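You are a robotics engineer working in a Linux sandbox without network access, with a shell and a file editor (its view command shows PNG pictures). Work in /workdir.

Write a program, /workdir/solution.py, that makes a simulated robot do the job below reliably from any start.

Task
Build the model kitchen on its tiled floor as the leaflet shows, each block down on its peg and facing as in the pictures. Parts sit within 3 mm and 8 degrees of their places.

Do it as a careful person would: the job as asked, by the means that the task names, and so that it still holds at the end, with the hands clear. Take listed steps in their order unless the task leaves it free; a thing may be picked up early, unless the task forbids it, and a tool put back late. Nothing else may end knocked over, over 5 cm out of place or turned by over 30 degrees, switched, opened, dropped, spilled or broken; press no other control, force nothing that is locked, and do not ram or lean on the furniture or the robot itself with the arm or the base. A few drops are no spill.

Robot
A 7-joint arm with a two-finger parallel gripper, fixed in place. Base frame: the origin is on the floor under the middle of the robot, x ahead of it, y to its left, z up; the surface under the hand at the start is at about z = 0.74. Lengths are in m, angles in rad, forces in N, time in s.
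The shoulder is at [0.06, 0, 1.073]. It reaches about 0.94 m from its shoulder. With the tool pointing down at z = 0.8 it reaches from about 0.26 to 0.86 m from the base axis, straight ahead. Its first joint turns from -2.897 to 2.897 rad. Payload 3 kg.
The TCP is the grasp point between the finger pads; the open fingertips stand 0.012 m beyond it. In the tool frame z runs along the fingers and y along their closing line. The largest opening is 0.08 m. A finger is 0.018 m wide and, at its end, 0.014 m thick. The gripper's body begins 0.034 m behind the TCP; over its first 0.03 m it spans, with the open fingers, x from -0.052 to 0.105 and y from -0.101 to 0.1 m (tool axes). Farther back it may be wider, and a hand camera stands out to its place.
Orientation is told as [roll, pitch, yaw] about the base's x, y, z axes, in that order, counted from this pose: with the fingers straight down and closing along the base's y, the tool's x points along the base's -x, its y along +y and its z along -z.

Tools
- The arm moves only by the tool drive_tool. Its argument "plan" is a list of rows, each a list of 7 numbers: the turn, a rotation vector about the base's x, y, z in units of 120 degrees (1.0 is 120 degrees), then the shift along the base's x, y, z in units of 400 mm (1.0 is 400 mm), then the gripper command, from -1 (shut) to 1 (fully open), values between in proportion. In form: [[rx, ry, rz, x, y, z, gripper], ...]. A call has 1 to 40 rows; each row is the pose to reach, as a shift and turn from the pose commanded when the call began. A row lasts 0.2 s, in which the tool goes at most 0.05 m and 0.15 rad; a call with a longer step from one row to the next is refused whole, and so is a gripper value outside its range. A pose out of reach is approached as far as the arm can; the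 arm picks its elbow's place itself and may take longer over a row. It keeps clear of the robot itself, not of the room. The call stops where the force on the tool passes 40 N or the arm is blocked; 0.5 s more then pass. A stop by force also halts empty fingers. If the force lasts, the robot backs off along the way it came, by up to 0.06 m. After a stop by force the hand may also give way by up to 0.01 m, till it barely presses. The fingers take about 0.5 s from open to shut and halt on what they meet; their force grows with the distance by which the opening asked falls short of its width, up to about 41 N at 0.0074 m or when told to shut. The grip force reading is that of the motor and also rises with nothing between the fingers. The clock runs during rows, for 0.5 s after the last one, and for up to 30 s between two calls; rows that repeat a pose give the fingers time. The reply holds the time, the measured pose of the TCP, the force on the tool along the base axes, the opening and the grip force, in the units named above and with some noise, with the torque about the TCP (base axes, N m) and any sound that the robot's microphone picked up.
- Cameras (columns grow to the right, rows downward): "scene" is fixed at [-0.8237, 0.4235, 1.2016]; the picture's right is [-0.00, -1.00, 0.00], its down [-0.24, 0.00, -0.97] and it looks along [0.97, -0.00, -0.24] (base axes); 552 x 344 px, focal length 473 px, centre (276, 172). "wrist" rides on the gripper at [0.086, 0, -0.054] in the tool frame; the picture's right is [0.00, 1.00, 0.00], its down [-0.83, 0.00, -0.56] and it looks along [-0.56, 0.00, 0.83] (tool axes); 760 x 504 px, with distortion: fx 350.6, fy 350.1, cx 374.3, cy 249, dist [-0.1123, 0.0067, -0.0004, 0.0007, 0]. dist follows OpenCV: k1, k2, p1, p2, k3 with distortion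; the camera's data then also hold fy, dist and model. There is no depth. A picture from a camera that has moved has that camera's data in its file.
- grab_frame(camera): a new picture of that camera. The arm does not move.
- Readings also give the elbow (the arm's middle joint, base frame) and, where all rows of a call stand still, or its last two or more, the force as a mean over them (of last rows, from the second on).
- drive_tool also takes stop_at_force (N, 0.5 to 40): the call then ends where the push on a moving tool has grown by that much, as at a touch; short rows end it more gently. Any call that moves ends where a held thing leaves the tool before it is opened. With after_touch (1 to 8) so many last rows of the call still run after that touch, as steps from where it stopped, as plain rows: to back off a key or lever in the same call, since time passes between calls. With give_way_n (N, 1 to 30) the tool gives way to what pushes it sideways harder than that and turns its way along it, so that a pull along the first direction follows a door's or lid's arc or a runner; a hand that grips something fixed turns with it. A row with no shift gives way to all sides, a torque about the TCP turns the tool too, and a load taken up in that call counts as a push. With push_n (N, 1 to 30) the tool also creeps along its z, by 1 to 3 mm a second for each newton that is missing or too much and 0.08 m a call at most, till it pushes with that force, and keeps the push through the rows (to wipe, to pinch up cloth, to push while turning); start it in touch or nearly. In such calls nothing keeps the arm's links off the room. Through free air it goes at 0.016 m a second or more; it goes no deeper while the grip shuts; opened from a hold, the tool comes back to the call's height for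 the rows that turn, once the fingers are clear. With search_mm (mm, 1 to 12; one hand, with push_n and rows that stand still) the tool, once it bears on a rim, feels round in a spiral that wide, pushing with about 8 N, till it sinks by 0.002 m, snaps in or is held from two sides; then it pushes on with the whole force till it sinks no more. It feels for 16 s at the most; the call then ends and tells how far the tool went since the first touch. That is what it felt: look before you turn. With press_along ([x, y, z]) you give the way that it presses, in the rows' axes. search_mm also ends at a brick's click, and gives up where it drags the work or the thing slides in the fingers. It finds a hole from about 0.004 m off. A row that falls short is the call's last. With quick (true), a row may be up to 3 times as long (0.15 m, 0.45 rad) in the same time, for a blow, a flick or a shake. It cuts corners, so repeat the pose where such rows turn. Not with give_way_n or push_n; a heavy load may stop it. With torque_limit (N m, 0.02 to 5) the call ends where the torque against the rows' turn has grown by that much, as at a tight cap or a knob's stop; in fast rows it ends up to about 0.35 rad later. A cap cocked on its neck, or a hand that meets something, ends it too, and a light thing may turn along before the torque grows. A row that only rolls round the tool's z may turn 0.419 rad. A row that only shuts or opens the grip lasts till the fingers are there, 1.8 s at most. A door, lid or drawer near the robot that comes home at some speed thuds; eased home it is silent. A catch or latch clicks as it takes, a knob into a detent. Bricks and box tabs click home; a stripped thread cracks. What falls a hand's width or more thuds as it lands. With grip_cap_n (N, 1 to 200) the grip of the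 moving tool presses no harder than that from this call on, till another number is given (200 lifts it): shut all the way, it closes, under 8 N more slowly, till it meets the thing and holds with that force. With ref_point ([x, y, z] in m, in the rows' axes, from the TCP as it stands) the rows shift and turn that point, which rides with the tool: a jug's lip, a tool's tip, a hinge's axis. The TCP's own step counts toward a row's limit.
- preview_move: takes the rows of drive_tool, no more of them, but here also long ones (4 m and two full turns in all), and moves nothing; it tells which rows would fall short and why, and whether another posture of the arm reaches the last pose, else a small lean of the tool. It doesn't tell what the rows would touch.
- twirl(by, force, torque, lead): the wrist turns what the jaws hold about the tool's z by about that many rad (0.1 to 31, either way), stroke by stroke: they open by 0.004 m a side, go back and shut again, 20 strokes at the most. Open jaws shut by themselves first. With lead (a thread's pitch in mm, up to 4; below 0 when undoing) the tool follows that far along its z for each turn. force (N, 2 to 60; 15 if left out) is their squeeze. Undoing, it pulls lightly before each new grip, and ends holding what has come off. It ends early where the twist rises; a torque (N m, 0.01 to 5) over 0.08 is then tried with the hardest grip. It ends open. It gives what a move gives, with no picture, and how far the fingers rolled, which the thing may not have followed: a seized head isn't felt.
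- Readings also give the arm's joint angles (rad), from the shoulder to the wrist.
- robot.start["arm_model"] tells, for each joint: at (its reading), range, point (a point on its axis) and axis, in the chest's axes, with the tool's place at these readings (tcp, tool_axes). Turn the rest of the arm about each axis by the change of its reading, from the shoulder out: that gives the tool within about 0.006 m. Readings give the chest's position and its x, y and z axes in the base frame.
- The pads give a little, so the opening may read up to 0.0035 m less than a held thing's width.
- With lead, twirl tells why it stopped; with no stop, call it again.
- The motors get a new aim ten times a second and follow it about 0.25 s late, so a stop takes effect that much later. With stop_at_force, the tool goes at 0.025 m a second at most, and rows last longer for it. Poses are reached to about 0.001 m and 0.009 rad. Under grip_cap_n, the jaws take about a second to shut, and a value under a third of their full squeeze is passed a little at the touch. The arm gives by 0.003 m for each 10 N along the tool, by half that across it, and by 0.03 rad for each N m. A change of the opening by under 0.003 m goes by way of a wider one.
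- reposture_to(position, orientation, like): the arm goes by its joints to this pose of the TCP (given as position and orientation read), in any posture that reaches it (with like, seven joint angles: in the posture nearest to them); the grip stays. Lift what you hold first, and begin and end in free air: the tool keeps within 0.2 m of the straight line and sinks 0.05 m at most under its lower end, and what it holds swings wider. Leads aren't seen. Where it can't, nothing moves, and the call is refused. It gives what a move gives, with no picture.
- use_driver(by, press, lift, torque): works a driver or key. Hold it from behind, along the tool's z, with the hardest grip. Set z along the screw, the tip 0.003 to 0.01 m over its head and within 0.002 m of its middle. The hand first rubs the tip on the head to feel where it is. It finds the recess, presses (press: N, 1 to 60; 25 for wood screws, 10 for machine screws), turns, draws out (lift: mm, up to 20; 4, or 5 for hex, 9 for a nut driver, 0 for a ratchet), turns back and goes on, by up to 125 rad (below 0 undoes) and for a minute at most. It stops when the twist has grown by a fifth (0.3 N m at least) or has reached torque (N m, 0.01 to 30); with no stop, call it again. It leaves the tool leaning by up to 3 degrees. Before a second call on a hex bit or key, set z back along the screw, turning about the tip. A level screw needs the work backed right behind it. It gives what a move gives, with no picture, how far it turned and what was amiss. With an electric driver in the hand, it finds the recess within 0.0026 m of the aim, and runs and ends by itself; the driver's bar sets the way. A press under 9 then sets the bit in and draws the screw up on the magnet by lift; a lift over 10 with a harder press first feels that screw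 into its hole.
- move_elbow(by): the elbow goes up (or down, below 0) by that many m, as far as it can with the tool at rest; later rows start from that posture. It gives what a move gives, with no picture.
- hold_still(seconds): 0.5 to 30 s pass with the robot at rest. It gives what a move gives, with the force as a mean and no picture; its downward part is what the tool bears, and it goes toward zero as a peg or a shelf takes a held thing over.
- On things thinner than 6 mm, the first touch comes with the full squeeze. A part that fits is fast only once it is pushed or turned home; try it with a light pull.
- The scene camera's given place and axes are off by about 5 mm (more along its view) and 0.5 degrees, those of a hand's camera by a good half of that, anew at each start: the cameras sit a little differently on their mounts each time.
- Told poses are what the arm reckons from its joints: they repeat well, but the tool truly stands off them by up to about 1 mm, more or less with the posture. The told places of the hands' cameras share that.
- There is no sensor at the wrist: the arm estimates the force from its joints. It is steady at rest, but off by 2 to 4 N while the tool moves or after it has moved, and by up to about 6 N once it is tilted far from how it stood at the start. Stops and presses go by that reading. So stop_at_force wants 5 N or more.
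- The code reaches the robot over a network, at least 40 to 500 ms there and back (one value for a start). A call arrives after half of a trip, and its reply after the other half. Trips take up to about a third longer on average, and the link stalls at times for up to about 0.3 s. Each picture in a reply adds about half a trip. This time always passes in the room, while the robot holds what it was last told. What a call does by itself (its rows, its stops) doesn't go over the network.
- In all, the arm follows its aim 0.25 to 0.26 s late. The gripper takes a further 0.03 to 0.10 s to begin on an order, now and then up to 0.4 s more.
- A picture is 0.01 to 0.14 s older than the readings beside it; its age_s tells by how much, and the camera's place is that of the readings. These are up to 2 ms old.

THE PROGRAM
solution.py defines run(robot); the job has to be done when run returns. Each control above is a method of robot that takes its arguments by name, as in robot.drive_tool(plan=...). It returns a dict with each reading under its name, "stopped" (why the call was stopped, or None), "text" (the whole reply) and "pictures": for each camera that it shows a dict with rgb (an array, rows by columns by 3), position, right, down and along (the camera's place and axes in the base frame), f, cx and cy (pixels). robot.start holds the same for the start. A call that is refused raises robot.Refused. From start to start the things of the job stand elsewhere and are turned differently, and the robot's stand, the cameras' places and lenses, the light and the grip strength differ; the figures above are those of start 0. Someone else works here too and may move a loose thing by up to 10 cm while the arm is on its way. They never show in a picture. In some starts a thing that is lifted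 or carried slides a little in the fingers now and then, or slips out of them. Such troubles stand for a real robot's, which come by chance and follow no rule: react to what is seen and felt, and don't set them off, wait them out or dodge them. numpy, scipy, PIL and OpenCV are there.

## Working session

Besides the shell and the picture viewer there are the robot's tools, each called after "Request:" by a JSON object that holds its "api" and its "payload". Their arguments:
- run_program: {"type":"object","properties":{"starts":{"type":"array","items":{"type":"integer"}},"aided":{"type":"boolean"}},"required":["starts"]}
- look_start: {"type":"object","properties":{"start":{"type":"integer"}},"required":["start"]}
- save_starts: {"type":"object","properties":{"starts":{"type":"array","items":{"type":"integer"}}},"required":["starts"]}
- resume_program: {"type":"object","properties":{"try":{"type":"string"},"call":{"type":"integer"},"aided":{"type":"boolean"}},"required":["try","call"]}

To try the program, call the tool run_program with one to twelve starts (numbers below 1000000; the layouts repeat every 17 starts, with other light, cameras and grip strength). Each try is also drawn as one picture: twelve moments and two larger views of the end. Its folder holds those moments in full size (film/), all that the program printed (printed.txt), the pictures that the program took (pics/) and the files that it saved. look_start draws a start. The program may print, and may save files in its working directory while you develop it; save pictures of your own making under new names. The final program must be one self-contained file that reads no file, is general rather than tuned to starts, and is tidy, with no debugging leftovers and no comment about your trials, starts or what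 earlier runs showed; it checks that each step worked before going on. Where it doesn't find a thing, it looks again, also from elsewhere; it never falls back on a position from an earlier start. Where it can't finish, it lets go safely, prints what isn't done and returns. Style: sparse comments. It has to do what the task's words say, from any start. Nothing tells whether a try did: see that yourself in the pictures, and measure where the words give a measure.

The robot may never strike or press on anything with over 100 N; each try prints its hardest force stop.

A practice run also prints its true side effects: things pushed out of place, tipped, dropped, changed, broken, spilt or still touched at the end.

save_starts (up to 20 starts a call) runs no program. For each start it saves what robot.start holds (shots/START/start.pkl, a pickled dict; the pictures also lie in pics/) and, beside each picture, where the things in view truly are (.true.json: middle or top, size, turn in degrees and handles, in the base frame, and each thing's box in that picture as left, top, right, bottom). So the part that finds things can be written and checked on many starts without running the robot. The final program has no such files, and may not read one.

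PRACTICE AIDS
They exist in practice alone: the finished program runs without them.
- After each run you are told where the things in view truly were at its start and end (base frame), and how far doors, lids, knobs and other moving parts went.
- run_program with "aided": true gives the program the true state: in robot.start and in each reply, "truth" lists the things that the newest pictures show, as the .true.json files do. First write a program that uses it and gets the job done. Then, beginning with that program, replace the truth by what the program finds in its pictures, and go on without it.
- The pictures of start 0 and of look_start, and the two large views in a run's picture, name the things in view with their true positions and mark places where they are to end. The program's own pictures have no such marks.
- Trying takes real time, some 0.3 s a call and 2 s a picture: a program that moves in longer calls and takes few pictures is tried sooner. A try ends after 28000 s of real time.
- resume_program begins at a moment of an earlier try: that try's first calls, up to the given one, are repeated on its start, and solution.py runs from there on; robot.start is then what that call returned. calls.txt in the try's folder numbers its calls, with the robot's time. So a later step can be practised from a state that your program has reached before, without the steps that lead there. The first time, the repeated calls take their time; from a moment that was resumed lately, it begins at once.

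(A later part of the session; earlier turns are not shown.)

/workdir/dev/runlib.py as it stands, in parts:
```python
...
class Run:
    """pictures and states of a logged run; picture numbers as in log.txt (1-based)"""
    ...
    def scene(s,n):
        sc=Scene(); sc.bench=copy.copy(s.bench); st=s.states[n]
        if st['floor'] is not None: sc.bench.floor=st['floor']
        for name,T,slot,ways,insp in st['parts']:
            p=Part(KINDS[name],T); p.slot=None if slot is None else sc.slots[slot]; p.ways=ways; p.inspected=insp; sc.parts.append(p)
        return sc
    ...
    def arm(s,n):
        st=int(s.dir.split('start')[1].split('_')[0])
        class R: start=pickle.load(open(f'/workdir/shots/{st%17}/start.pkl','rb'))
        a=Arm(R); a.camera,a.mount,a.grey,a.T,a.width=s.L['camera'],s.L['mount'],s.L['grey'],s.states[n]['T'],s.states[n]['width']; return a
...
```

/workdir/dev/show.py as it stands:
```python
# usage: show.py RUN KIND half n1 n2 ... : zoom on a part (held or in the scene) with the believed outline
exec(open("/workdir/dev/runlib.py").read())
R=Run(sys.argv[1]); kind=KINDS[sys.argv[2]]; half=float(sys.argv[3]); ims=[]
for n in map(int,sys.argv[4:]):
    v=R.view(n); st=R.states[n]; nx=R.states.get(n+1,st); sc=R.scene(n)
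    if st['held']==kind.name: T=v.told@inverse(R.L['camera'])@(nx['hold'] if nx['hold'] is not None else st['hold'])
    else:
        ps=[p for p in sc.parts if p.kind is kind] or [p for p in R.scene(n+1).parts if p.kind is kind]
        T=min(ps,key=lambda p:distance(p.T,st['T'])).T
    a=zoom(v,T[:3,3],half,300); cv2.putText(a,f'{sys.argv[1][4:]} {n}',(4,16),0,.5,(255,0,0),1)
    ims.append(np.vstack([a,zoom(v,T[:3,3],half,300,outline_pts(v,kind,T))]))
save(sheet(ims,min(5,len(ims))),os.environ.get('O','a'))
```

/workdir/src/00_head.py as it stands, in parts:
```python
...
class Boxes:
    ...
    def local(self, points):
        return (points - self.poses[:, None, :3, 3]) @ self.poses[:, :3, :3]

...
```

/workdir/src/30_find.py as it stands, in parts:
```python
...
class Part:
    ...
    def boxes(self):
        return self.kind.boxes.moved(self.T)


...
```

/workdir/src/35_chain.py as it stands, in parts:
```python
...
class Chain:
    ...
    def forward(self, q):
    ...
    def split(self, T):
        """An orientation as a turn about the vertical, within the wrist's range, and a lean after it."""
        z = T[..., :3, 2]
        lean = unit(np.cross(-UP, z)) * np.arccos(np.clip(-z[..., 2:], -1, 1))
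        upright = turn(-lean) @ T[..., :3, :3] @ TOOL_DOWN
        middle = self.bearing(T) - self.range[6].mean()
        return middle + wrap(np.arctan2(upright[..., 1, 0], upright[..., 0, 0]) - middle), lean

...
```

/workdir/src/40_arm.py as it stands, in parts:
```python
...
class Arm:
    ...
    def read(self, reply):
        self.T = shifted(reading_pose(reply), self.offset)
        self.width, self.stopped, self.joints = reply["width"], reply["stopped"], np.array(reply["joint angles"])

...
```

```bash
cd /workdir
grep -v "^#\|pic" runs/015_start37/log.txt | sed -n 22,37p | sed 's/cpu=[0-9]* //; s/ w .* q / q /'; for s in 35 40 41 42 44 45 47; do echo -n "$s: "; python3 - <<E
import re
q=[];mv=0
for l in open('/workdir/runs/015_start$s/log.txt'):
    m=re.search(r' q ((?:-?\d\.\d ){7})',l)
    if m: q.append(list(map(float,m.group(1).split())))
    mv+="'by'" in l
import numpy as np; q=np.array(q); print('move_elbow',mv,'q3',q[:,2].min(),q[:,2].max(),'n|q3|>1',(abs(q[:,2])>1).sum(),'q5',q[:,4].min(),q[:,4].max(),'q6min',q[:,5].min(),'q4min',q[:,3].min(), 'repost', sum('like' in l for l in open('/workdir/runs/015_start$s/log.txt')))
E
done; grep -h -B1 "'by'" runs/015_start44/log.txt | grep -v "^--\|^#\|pic" | sed 's/cpu=[0-9]* //; s/ w .* q / q /' | head -14
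```

```text
  41 t=120 n=20  [0.4664, 0.4095, 0.8251] q 0.7 0.5 0.1 2.2 -0.1 0.3 0.1  
  43 t=128 n=23  [0.4564, 0.4248, 0.8258] q 0.6 0.5 0.2 2.1 -0.7 0.6 -1.2  
  45 t=129 n=1  [0.4576, 0.4244, 0.8209] q 0.6 0.5 0.2 2.1 -0.7 0.6 -1.1  
  46 t=132 n=13 {'stop_at_force': 8} [0.4684, 0.4164, 0.7711] q 0.6 0.6 0.2 2.0 -0.7 0.6 -1.1  
  47 t=134 n=2 {'stop_at_force': 8} [0.4693, 0.4163, 0.7674] q 0.6 0.6 0.2 2.0 -0.7 0.6 -1.1  
  48 t=135 n=1  [0.4693, 0.4162, 0.7674] q 0.6 0.6 0.2 2.0 -0.7 0.6 -1.1  
  49 t=137 n=4  [0.4687, 0.416, 0.7926] q 0.6 0.6 0.2 2.1 -0.7 0.6 -1.1  
  51 t=142 n=20  [0.5491, 0.0321, 0.7857] q 0.2 0.4 -0.1 2.4 -0.6 0.4 -1.1  
  53 t=143 n=4 {'stop_at_force': 8} [0.549, 0.0322, 0.7758] q 0.2 0.4 -0.1 2.4 -0.7 0.3 -1.1  
  54 t=144 n=1 {'stop_at_force': 8} [0.5491, 0.0323, 0.7769] q 0.2 0.4 -0.1 2.4 -0.7 0.3 -1.1  
  55 t=146 n=17 {'stop_at_force': 7} [0.5491, 0.0318, 0.7675] q 0.2 0.5 -0.1 2.4 -0.7 0.3 -1.1 stopped in row 9: the force on the tool changed by as much as was asked; th 
  56 t=147 n=1  [0.5496, 0.0322, 0.7675] q 0.2 0.5 -0.1 2.4 -0.7 0.3 -1.1  
  57 t=149 n=6  [0.5456, 0.0468, 0.8254] q 0.2 0.3 -0.1 2.4 -0.6 0.5 -1.2  
  59 t=184 n=21  [0.1538, 0.3122, 0.8704] q 0.9 -0.2 0.4 2.9 0.5 0.5 -2.3  
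  61 t=196 n=19  [0.0861, 0.3196, 0.8359] q 0.1 -0.3 1.7 2.8 -0.4 0.6 -0.2  
  63 t=197 n=1  [0.0883, 0.3194, 0.8326] q 0.0 -0.3 1.7 2.8 -0.4 0.6 -0.2  
35: move_elbow 20 q3 -1.9 0.7 n|q3|>1 51 q5 -1.2 2.2 q6min -0.1 q4min 0.7 repost 1
40: move_elbow 21 q3 -0.7 1.1 n|q3|>1 1 q5 -1.1 1.2 q6min 0.2 q4min 0.6 repost 0
41: move_elbow 15 q3 -0.8 0.8 n|q3|>1 0 q5 -0.9 0.8 q6min 0.1 q4min 0.8 repost 0
42: move_elbow 12 q3 -0.9 0.9 n|q3|>1 0 q5 -1.2 1.0 q6min -0.0 q4min 0.8 repost 0
44: move_elbow 32 q3 -1.0 1.9 n|q3|>1 21 q5 -0.9 2.2 q6min 0.1 q4min 0.7 repost 0
45: move_elbow 14 q3 -0.9 1.1 n|q3|>1 7 q5 -1.0 1.2 q6min 0.1 q4min 0.8 repost 0
47: move_elbow 10 q3 -0.9 1.1 n|q3|>1 2 q5 -0.9 1.2 q6min 0.2 q4min 0.8 repost 0
  51 t=145 n=2  [0.5821, 0.4147, 0.932] q 0.1 0.6 0.6 1.7 -0.4 1.0 -1.4  
  52 t=146 n=0 {'by': 0.3} [0.5824, 0.415, 0.9323] q 0.2 0.6 0.5 1.7 -0.3 0.9 -1.5  
  95 t=264 n=0 {'by': 0.3} [0.4367, 0.5339, 0.8011] q 0.7 0.7 0.3 1.8 -0.3 0.7 -2.7  
  108 t=288 n=0 {'by': 0.3} [0.4875, 0.3735, 0.8506] q 0.9 0.4 -0.2 2.2 0.1 0.6 1.4  
  114 t=306 n=0 {'by': 0.3} [0.2261, 0.6515, 0.8288] q 1.0 0.9 0.3 1.3 0.1 1.3 -2.3  
  124 t=326 n=0 {'by': 0.3} [0.1844, 0.6422, 0.8014] q 1.7 0.7 -0.4 1.8 0.4 0.7 1.4  
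  145 t=370 n=0 {'by': 0.3} [0.2895, 0.5716, 0.7911] q 1.5 0.7 -0.3 1.9 0.3 0.6 1.2  
  169 t=408 n=0 {'by': 0.3} [0.1281, 0.5513, 0.8342] q 1.1 0.4 0.3 2.2 0.5 0.5 -1.8  
  189 t=441 n=0 {'by': 0.3} [0.5409, 0.3415, 0.913] q 1.0 0.4 -0.4 2.1 0.2 0.8 1.3  
  230 t=520 n=0 {'by': 0.3} [0.423, 0.644, 0.8426] q 1.4 0.9 -0.4 1.5 -0.0 0.7 1.2  
  240 t=540 n=0 {'by': 0.3} [0.4499, 0.6512, 0.8248] q 0.8 1.0 0.4 1.2 -0.4 1.0 -2.9  
  257 t=578 n=0 {'by': 0.3} [0.4013, 0.7277, 0.8373] q 0.8 1.1 0.5 1.0 0.1 0.9 -1.4  
  298 t=665 n=0 {'by': 0.3} [0.5228, 0.5463, 0.8347] q 0.6 0.8 0.3 1.6 0.2 0.6 -1.3  
  301 t=674 n=0 {'by': 0.3} [0.4907, 0.5878, 0.8682] q 1.3 0.9 -0.4 1.4 0.2 1.0 1.6  
```

```bash
cd /workdir; grep -B14 -A3 '!!' runs/015_start44/log.txt | sed 's/cpu=[0-9]* //; s/stopped in row.*/STOP/; s/{.stop_at_force.: \([0-9]*\)}/f\1/' | cut -c1-170
```

```text
#     refit (-0.0,157.8,-9.2 y0.0 t0.0) 0.6971
#     refit (0.3,157.7,-9.2 y0.1 t0.1) 0.8271
#     orient island top [ -0.  203.4 203.4 217.9]
# take <island top (0.4,157.6,-9.1 y0.2 t0.5) riv0> grasp(w54 c0.42 at[ 0.  0. 10.] z[ 0.  0. -1.] x[1. 0. 0.])
  42 t=132 n=20  [0.5846, 0.414, 0.8254] w 0.076 F [-0.5, -0.2, 0.1] q 0.2 0.8 0.5 1.7 -0.5 0.8 -1.4  
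  43 pic 21
#     refit (-0.1,157.7,-9.5 y-0.0 t0.0) 0.9475
#     refit (0.1,157.7,-9.3 y0.0 t0.0) 0.8330
  44 t=133 n=1  [0.5838, 0.4143, 0.821] w 0.076 F [0.4, 1.3, 0.8] q 0.2 0.8 0.5 1.7 -0.5 0.8 -1.4  
  45 t=137 n=13 f8 [0.584, 0.4148, 0.7732] w 0.076 F [-0.8, 1.2, 0.3] q 0.2 0.9 0.5 1.7 -0.6 0.7 -1.3 STOP
  46 t=138 n=1 f8 [0.5836, 0.4153, 0.773] w 0.076 F [0.1, -0.1, 5.1] q 0.2 0.9 0.5 1.7 -0.6 0.7 -1.4  
  47 t=139 n=4 f8 [0.5834, 0.4153, 0.7725] w 0.076 F [-1.4, 0.9, -0.5] q 0.2 0.9 0.5 1.7 -0.6 0.7 -1.4 STOP
  48 t=140 n=4 f8 [0.5828, 0.4152, 0.7729] w 0.076 F [-1.1, -0.1, 1.1] q 0.2 0.9 0.5 1.7 -0.6 0.7 -1.4 STOP
  49 t=142 n=6  [0.5828, 0.4146, 0.8325] w 0.076 F [-1.7, -0.8, 0.4] q 0.2 0.8 0.5 1.7 -0.5 0.8 -1.4  
# !! take the island top could not be reached
  50 t=144 n=7 f8 [0.5836, 0.4154, 0.863] w 0.076 F [-0.6, 0.4, -1.2] q 0.2 0.7 0.6 1.7 -0.5 0.8 -1.4  
# recover 
  51 t=145 n=2  [0.5821, 0.4147, 0.932] w 0.076 F [-0.4, 0.5, -0.4] q 0.1 0.6 0.6 1.7 -0.4 1.0 -1.4  
--
# check_hold  =>  share 0.80 d [-0.5  0.4 -0.7] rot [-0.1  1.1 -0.2]
# put (20.5,71.0,114.0 y0.0 t0.0) slot
  201 t=468 n=22  [0.5343, 0.3361, 0.9056] w 0.0576 F [-0.9, -0.5, 0.8] q 0.6 0.3 -0.0 2.3 0.2 0.3 -0.3  
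  202 pic 57
# creep [0.5 0.2 0.1]
# check_hold  =>  share 0.87 d [-0.8  0.4 -0.5] rot [-0.1  1.1 -0.1]
  203 t=469 n=3 f8 [0.5339, 0.3367, 0.8973] w 0.0576 F [-1.2, 0.2, -0.3] q 0.6 0.3 -0.0 2.3 0.1 0.3 -0.3  
  204 t=470 n=1 f8 [0.5355, 0.3366, 0.8972] w 0.0576 F [-0.4, -0.5, -0.5] q 0.6 0.3 -0.0 2.3 0.1 0.3 -0.3  
  205 t=473 n=16 f7 [0.5364, 0.3371, 0.8881] w 0.0576 F [-1.1, -1.5, 2.3] q 0.7 0.3 -0.0 2.3 0.2 0.3 -0.3 STOP
# lower (20.4,72.0,114.5 y-0.4 t0.4) => -0.0002 (21.1,72.9,114.3 y-0.6 t0.4)
  206 t=474 n=1  [0.5359, 0.337, 0.8881] w 0.0696 F [-0.8, -0.8, 0.4] q 0.7 0.3 -0.0 2.3 0.2 0.3 -0.3  
  207 t=476 n=6  [0.5246, 0.3256, 0.946] w 0.0696 F [-0.8, -0.5, 0.9] q 0.7 0.1 -0.1 2.3 0.1 0.4 -0.3  
  208 pic 58
# misfit <hood (20.4,72.0,114.5 y-0.4 t0.4) riv0> slot  => (21.4,72.4,113.9 y-0.4 t0.3) 0.8442 0.0040 
# !! put the hood does not sit right
  209 t=478 n=7 f8 [0.5245, 0.3259, 0.9759] w 0.0696 F [-0.8, -0.1, -0.9] q 0.7 0.1 -0.1 2.3 0.1 0.5 -0.2  
# take <hood (21.4,72.4,113.9 y-0.4 t0.3) riv0> grasp(w58 c1.00 at[0. 0. 4.] z[ 0. -0. -1.] x[ 0.  1. -0.])
  210 t=486 n=28  [0.5366, 0.3368, 0.9469] w 0.0795 F [-0.5, 0.2, 1.4] q 0.5 0.2 0.1 2.1 -0.0 0.8 -2.9  
--
  330 t=742 n=14  [0.8213, 0.2146, 0.9452] w 0.0621 F [1.0, 0.8, 0.0] q -0.2 0.9 0.6 1.3 -0.6 0.9 -3.1  
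  331 pic 89
#     refit (314.5,198.3,58.0 y-108.9 t0.0) 0.7555
#     refit (314.5,198.6,58.5 y-108.6 t0.1) 0.7243
  332 t=743 n=1  [0.8228, 0.2163, 0.9401] w 0.0621 F [-0.3, 0.7, 1.3] q -0.2 0.9 0.6 1.3 -0.6 0.9 -3.1  
  333 t=747 n=13 f8 [0.8349, 0.2214, 0.8896] w 0.0621 F [0.5, -0.4, 0.1] q -0.1 1.0 0.6 1.2 -0.6 0.8 -3.1  
  334 t=748 n=2 f8 [0.8355, 0.222, 0.8864] w 0.0621 F [0.2, 0.3, 0.0] q -0.1 1.0 0.6 1.2 -0.6 0.8 -3.1  
  335 t=749 n=1  [0.8355, 0.2219, 0.8863] w 0.0398 F [0.0, 0.4, 0.1] q -0.1 1.0 0.6 1.2 -0.6 0.8 -3.1  
  336 t=751 n=4  [0.836, 0.2218, 0.9111] w 0.0398 F [0.5, -0.2, -1.9] q -0.1 1.0 0.6 1.2 -0.6 0.9 -3.1  
  337 pic 90
# check_hold  =>  share 0.75 d [-0.6  0.5 -0.1] rot [-0.1  0.3  0. ]
# put (-77.5,62.0,73.5 y0.0 t0.0) slot
  338 t=752 n=0 {'by': 0.3} [0.8358, 0.2226, 0.9119] w 0.0398 F [-0.1, 0.2, -2.3] q 0.1 0.9 0.3 1.2 -0.2 0.8 -3.2  
  339 t=759 n=28  [0.6109, 0.3319, 1.0316] w 0.0 F [-2.0, 0.6, -0.4] q 0.5 0.3 0.1 1.8 0.1 1.0 -0.6 STOP
# !! travel the fridge slipped out of the fingers
  340 t=761 n=7 f8 [0.6109, 0.3318, 1.0617] w 0.0 F [-1.3, 0.7, -1.1] q 0.5 0.3 0.1 1.8 0.1 1.1 -0.6  
# recover 
  341 t=766 n=21  [0.5735, 0.43, 0.9842] w 0.08 F [-0.1, 0.5, 0.4] q 0.8 0.6 -0.1 1.3 0.1 1.5 1.0  
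--
  436 pic 117
# check_hold  =>  share 0.45 d [-24.4  -0.9   6.2] rot [  0.5 -33.9  -0.4]
#     locate share [  0.52 198.5 ]
  437 t=985 n=3 f8 [0.4633, 0.3983, 0.9182] w 0.04 F [-0.9, 1.0, 0.8] q 1.0 0.4 -0.4 2.1 0.9 1.1 0.9 STOP
  438 t=986 n=2 f8 [0.4633, 0.3985, 0.9181] w 0.04 F [0.8, -1.9, 7.6] q 1.0 0.4 -0.4 2.1 0.9 1.0 0.9  
  439 t=988 n=5 f8 [0.4709, 0.3913, 0.9101] w 0.0398 F [-3.4, 2.1, 0.8] q 1.0 0.4 -0.4 2.0 0.9 1.1 0.8  
  440 t=989 n=2  [0.4729, 0.391, 0.9143] w 0.0397 F [-2.0, 1.7, -1.2] q 1.0 0.4 -0.4 2.0 0.8 1.1 0.8  
  441 t=990 n=2  [0.472, 0.3914, 0.9152] w 0.0397 F [-1.5, 1.7, -2.2] q 1.0 0.4 -0.4 2.0 0.8 1.1 0.8  
  442 t=993 n=17 f7 [0.4719, 0.391, 0.9057] w 0.0397 F [-1.4, 1.3, 1.5] q 1.0 0.4 -0.4 2.0 0.9 1.1 0.8 STOP
# lower (-77.1,62.0,73.4 y0.0 t0.1) => 0.0004 (-77.6,62.0,73.7 y0.3 t0.3)
  443 t=994 n=1  [0.472, 0.3912, 0.9057] w 0.0517 F [-0.6, 1.4, 1.0] q 1.0 0.4 -0.4 2.0 0.9 1.1 0.8  
  444 t=996 n=6  [0.495, 0.3664, 0.9554] w 0.0517 F [-1.1, 0.8, -2.0] q 0.9 0.3 -0.4 2.0 0.8 1.2 0.9  
  445 pic 118
# misfit <fridge (-77.1,62.0,73.4 y0.0 t0.1) riv0> slot  => (-77.0,62.1,73.2 y-1.7 t0.8) 0.1273 0.0026 
# !! put the fridge did not stay in its place
  446 t=998 n=7 f8 [0.4946, 0.3673, 0.9855] w 0.0517 F [-1.4, 0.3, -0.4] q 0.9 0.3 -0.4 2.0 0.7 1.2 0.9  
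# recover 
  447 t=1002 n=15  [0.4162, 0.4746, 0.9846] w 0.0797 F [-0.4, 0.6, 0.3] q 1.2 0.4 -0.3 1.7 0.2 1.3 1.1  
--
  689 t=1465 n=16  [0.8738, 0.1741, 0.8077] w 0.0795 F [-2.3, 0.1, 0.0] q -0.0 1.2 0.3 0.9 0.2 0.8 -1.3  
  690 pic 179
#     refit (361.8,223.1,-19.2 y-64.9 t0.0) 0.7812
#     refit (362.1,222.6,-19.0 y-65.6 t0.0) 0.7505
#     orient tap [-0.   8.  10.7 11.2 30.8]
  691 t=1472 n=30  [0.7676, 0.3242, 0.8738] w 0.0795 F [1.6, 0.3, 1.4] q 1.0 1.1 -0.7 1.3 0.1 0.8 1.3  
  692 pic 180
#     refit (363.2,222.3,-19.1 y-68.8 t0.0) 0.7528
#     refit (362.1,222.5,-19.0 y-65.3 t0.0) 0.7564
#     orient tap [-0.  11.5 13.5 14.1 36.6]
# take <tap (362.3,222.6,-19.1 y-66.5 t2.5) riv0> grasp(w4 c0.40 H at[ 0.  1. 28.] z[ 0.    0.5  -0.87] x[0.  0.9 0.5])
  693 t=1475 n=0 {'by': 0.3} [0.7678, 0.3242, 0.8738] w 0.0795 F [1.1, 0.9, 2.1] q 0.7 0.9 -0.3 1.3 -0.4 0.9 1.6  
  694 t=1482 n=29  [0.8377, 0.2374, 0.8344] w 0.0261 F [1.2, 0.0, 0.7] q 0.2 1.0 0.1 1.2 -0.8 0.6 -1.1  
  695 t=1484 n=10  [0.8591, 0.2156, 0.8409] w 0.0261 F [0.6, 0.7, 1.7] q 0.1 1.0 0.2 1.2 -0.9 0.6 -1.8 STOP
# !! travel the arm did not get where it was sent
  696 t=1486 n=7 f8 [0.8589, 0.2162, 0.8704] w 0.0261 F [2.2, 1.0, -0.4] q 0.1 1.0 0.2 1.2 -0.9 0.6 -1.8  
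# take <tap (362.3,222.6,-19.1 y-66.5 t2.5) riv0> grasp(w4 c0.40 H at[ 0.  1. 28.] z[ 0.    0.5  -0.87] x[0.  0.9 0.5])
  697 t=1490 n=7  [0.8547, 0.2144, 0.8244] w 0.0261 F [1.3, 0.4, 1.5] q 0.1 1.1 0.2 1.2 -0.9 0.6 -1.8  
```

```bash
cd /workdir; grep "^  695 \|^  339 " runs/015_start44/log.txt | cut -c60-260; grep -v "^ " runs/015_start44/log.txt | awk '/fridge slipped/{f=1} f' | grep -v "refit\|^# <" | head -48 | cut -c1-190; grep -B8 -A2 "like" runs/015_start35/log.txt | sed 's/cpu=[0-9]* //' | cut -c1-220
```

```text
[-2.0, 0.6, -0.4] q 0.5 0.3 0.1 1.8 0.1 1.0 -0.6 stopped in row 28: the held thing left the tool; the commanded pose is now  
1 F [0.6, 0.7, 1.7] q 0.1 1.0 0.2 1.2 -0.9 0.6 -1.8 stopped in row 8: the arm was blocked (forearm on something outside); the c 
# !! travel the fridge slipped out of the fingers
# recover 
# creep [ 0.5 -0.2 -0.1]
# absent <island unit (213.3,29.9,10.7 y43.7 t0.2) riv1>  => True 0.16 1.50
# update  [-0.1736515  -0.13932347] [0.3063485  0.34067653] => None missing []
# inspect <fridge (195.7,128.8,5.0 y26.8 t89.9) riv5>
#     orient fridge [-0.   0.   0.   0.   5.3]
#     orient fridge [-0.   0.   4.3  5.7  8.5]
#     orient fridge [-0.   3.3  5.7  7.6  8.5]
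#     orient fridge [-0.   3.3  5.7  7.6 13.8]
#     orient fridge [-0.   3.3  8.2 11.1 13.8]
#     orient fridge [-0.   3.3 13.4 13.8 16.7]
# take <fridge (192.9,128.2,2.7 y26.5 t90.1) riv1> grasp(w40 c1.00 at[  0.  11. -29.] z[ 0.   -0.97  0.26] x[0.  0.3 1. ])
# check_hold  =>  share 0.87 d [-0.1  0.2  0. ] rot [ 0.1 -0.1 -0.3]
# put (-280.3,100.0,5.0 y150.0 t90.0) None
# check_hold  =>  share 0.91 d [-0.1  0.3 -0. ] rot [ 0.1 -0.  -0.2]
# lower (-280.3,100.0,5.0 y150.0 t90.0) => 0.0001 (-281.1,99.7,5.1 y150.0 t90.0)
# creep [ 0.5  0.4 -0. ]
# inspect <fridge (-281.0,100.0,4.9 y149.9 t90.0) riv1>
#     orient fridge [-0.   3.3 13.8 19.1 21.7]
#     orient fridge [-0.   6.6 19.5 22.4 22.4]
#     orient fridge [-0.  12.3 19.4 22.4 28.1]
# take <fridge (-281.2,100.1,5.1 y149.9 t89.9) riv0> grasp(w40 c1.00 at[ 0. 10. -2.] z[ 0.   -0.87 -0.5 ] x[ 0.  -0.5  0.9])
# check_hold  =>  share 0.80 d [-0.3  0.2  0.3] rot [-0.1  0.2 -0.2]
# put (-230.3,100.1,58.5 y90.0 t0.0) None
# check_hold  =>  share 0.84 d [-0.4  0.3  0. ] rot [-0.1  0.  -0.2]
# lower (-230.3,100.1,58.5 y90.0 t0.0) => 0.0000 (-230.8,100.0,58.6 y90.0 t0.4)
# creep [0.7 0.1 0. ]
# take <fridge (-229.4,100.8,58.2 y90.0 t0.1) riv0> grasp(w40 c1.00 at[-0.  0. 58.] z[ 0.  0. -1.] x[-1.  0. -0.])
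# check_hold  =>  share 0.65 d [-0.  -0.3 -0.1] rot [ 0.6  0.5 -0. ]
# put (-77.5,62.0,73.5 y0.0 t0.0) slot
# check_hold  =>  share 0.48 d [-24.7  -0.3   6.2] rot [  0.6 -33.   -0.4]
#     locate share [4.20e-01 4.23e+02]
# lower (-77.3,62.5,73.6 y0.0 t0.1) => 0.0083 (-75.7,64.0,81.9 y0.2 t0.9)
# check_hold  =>  share 0.53 d [-24.4  -1.1   5.9] rot [  0.4 -33.4  -0.5]
#     locate share [  0.55 210.  ]
# lower (-77.1,61.8,73.2 y-0.0 t0.0) => 0.0139 (-89.2,61.9,87.1 y0.2 t0.3)
# check_hold  =>  share 0.45 d [-24.4  -0.9   6.2] rot [  0.5 -33.9  -0.4]
#     locate share [  0.52 198.5 ]
# lower (-77.1,62.0,73.4 y0.0 t0.1) => 0.0004 (-77.6,62.0,73.7 y0.3 t0.3)
# misfit <fridge (-77.1,62.0,73.4 y0.0 t0.1) riv0> slot  => (-77.0,62.1,73.2 y-1.7 t0.8) 0.1273 0.0026 
# !! put the fridge did not stay in its place
# recover 
# update  [-0.31685171 -0.21829599] [0.16314829 0.26170401] => None missing []
# inspect <fridge (-108.1,73.5,73.8 y-5.3 t29.9) riv0>
#     orient fridge [-0.  33.3 33.3 48.5 48.5]
# take <fridge (-107.8,73.7,73.8 y-4.2 t30.0) riv0> grasp(w40 c1.00 at[-3.  0. 62.] z[ 0.26  0.   -0.97] x[-1.   0.  -0.3])
# check_hold  =>  share 0.84 d [-0.2  0.5 -0.6] rot [0.1 0.1 0.2]
  644 t=1400 n=2  [0.3832, 0.3277, 1.0127] w 0.08 F [-0.8, 0.6, -0.6] q 2.9 0.8 -1.9 2.7 1.5 0.5 -1.0  
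  645 t=1402 n=2  [0.3832, 0.3277, 1.0127] w 0.08 F [-0.9, 0.6, -0.4] q 2.9 0.8 -1.9 2.7 1.5 0.5 -1.0  
  646 t=1402 n=2  [0.3832, 0.3277, 1.0127] w 0.08 F [-0.9, 0.6, -0.4] q 2.9 0.8 -1.9 2.7 1.5 0.5 -1.0  
  647 t=1403 n=2  [0.3832, 0.3277, 1.0127] w 0.08 F [-0.8, 0.6, -0.3] q 2.9 0.8 -1.9 2.7 1.5 0.5 -1.0  
  648 t=1404 n=2  [0.3832, 0.3277, 1.0127] w 0.08 F [-0.8, 0.6, -0.3] q 2.9 0.8 -1.9 2.7 1.5 0.5 -1.0  
  649 t=1405 n=2  [0.3832, 0.3277, 1.0127] w 0.08 F [-0.7, 0.6, -0.1] q 2.9 0.8 -1.9 2.7 1.5 0.5 -1.0  
  650 t=1406 n=2  [0.3832, 0.3277, 1.0127] w 0.08 F [-0.8, 0.6, 0.0] q 2.9 0.8 -1.9 2.7 1.5 0.5 -1.0  
  651 t=1407 n=2  [0.3832, 0.3277, 1.0127] w 0.08 F [-0.8, 0.7, 0.0] q 2.9 0.8 -1.9 2.7 1.5 0.5 -1.0  
  652 t=1412 n=0 {'position': [0.41172580582697077, 0.3554694135294807, 1.1531], 'orientation': [0, 0, 0.7911167194191281], 'like': [0.7911167194191281, 0, 0, 1.8, 0, 1.3, 0]} [0.4117, 0.3557, 1.1526] w 0.08 F [-1.0, 3.1
  653 t=1416 n=11  [0.4106, 0.3536, 0.989] w 0.08 F [1.2, 1.8, 0.2] q 0.8 -0.1 0.1 2.4 -0.1 0.8 0.7  
  654 pic 155
```

```bash
cd /workdir; python3 dev/show.py 015_start44 fridge .1 114 115 116 117 118; O=b python3 dev/show.py 015_start44 hood .06 56 57 58 59 60;  python3 -c "
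import cv2,numpy as np
cv2.imwrite('pics/a.png',np.vstack([cv2.imread('pics/a.png'),cv2.imread('pics/b.png')]))"
```

```text
(no output)
```

View /workdir/pics/a.png

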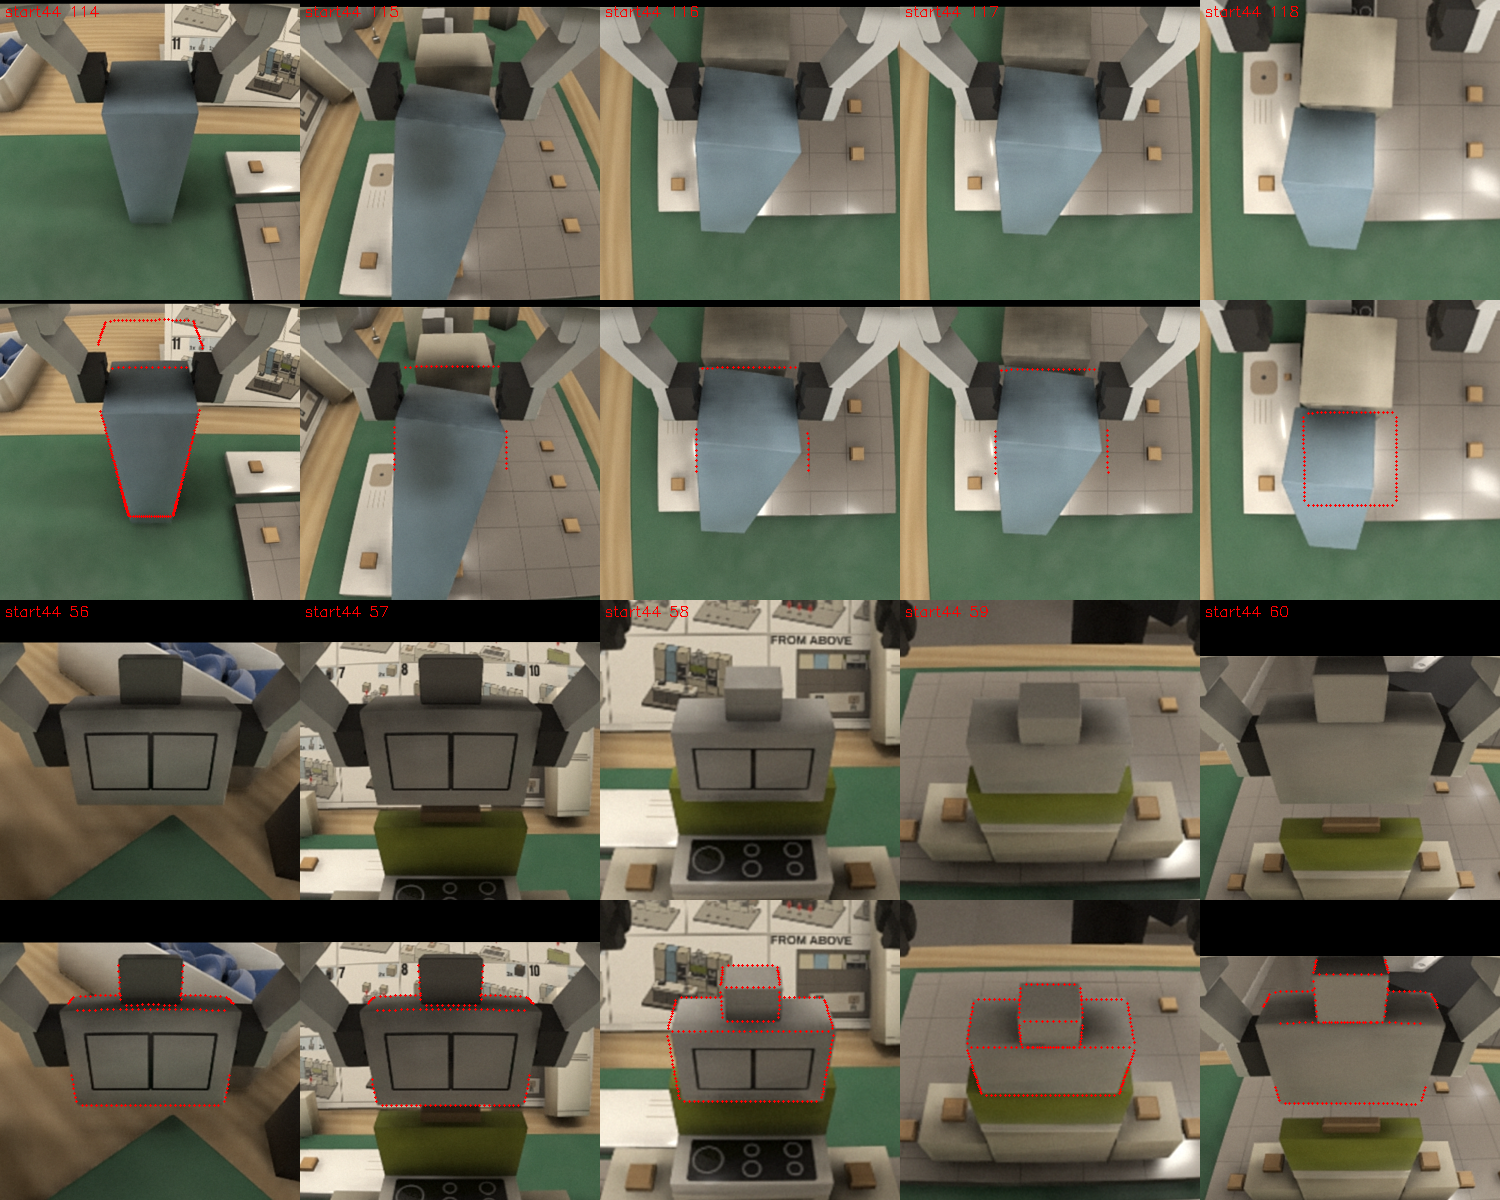

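```bash
cd /workdir
grep -n "^69[3-7] \|^ *69[3-7]" runs/015_start44/calls.txt | cut -c1-200; cat > /tmp/t.py <<'E'
exec(open("dev/runlib.py").read())
R=Run('015_start44'); n=180; sc=R.scene(n); arm=R.arm(n)
for q in ([0.2,1.0,0.1,1.2,-0.8,0.6,-1.1],[0.1,1.0,0.2,1.2,-0.9,0.6,-1.8]):
    T,pts,ax=arm.chain.forward(np.array([q])); print('tcp',T[0,:3,3],'z',T[0,:3,2]); print(pts[0,3:].round(3)); print('axes',ax[0,4:].round(2))
    for p in sc.parts:
        d=[np.linalg.norm(np.maximum(np.abs(p.boxes.local(x[None])[:,0])-p.boxes.halves,0),axis=1).min() for x in pts[0,5]+np.outer((0,.25,.5),pts[0,3]-pts[0,5])]
        if min(d)<.17: print(p.kind.name,p.centre,np.round(d,3))
    print('trays',sc.bench.trays.poses[:,:3,3],sc.bench.trays.halves)
E
python3 /tmp/t.py
```

```text
693:693 1475.3 s move_elbow
694:694 1482.2 s drive_tool
695:695 1484.4 s drive_tool
696:696 1486.4 s drive_tool
697:697 1489.5 s drive_tool
tcp [0.8669 0.195  0.8601] z [ 0.508  -0.2152 -0.834 ]
[[0.362 0.07  1.174]
 [0.707 0.173 1.017]
 [0.707 0.173 1.017]
 [0.816 0.217 0.944]]
axes [[ 0.77  0.25 -0.58]
 [-0.59  0.61 -0.52]
 [ 0.51 -0.22 -0.83]]
larder [0.5991 0.2625 0.8386] [0.159 0.17  0.225]
trays [[0.3228 0.9225 0.77  ]
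 [1.128  0.1226 0.77  ]] [[0.1105 0.083  0.033 ]
 [0.1555 0.083  0.033 ]]
tcp [0.8754 0.1725 0.8676] z [ 0.5216 -0.2041 -0.8285]
[[0.366 0.047 1.176]
 [0.714 0.147 1.022]
 [0.714 0.147 1.022]
 [0.823 0.193 0.95 ]]
axes [[ 0.78  0.26 -0.57]
 [-0.59  0.61 -0.52]
 [ 0.52 -0.2  -0.83]]
trays [[0.3228 0.9225 0.77  ]
 [1.128  0.1226 0.77  ]] [[0.1105 0.083  0.033 ]
 [0.1555 0.083  0.033 ]]
```

```bash
cd /workdir; wc -l src/*.py
```

```text
   171 src/00_head.py
    23 src/10_parts.py
   287 src/20_view.py
   116 src/25_bench.py
   149 src/28_kinds.py
   310 src/30_find.py
    78 src/35_chain.py
   162 src/40_arm.py
   293 src/45_plan.py
   222 src/50_scout.py
   245 src/60_job.py
  2056 total
```

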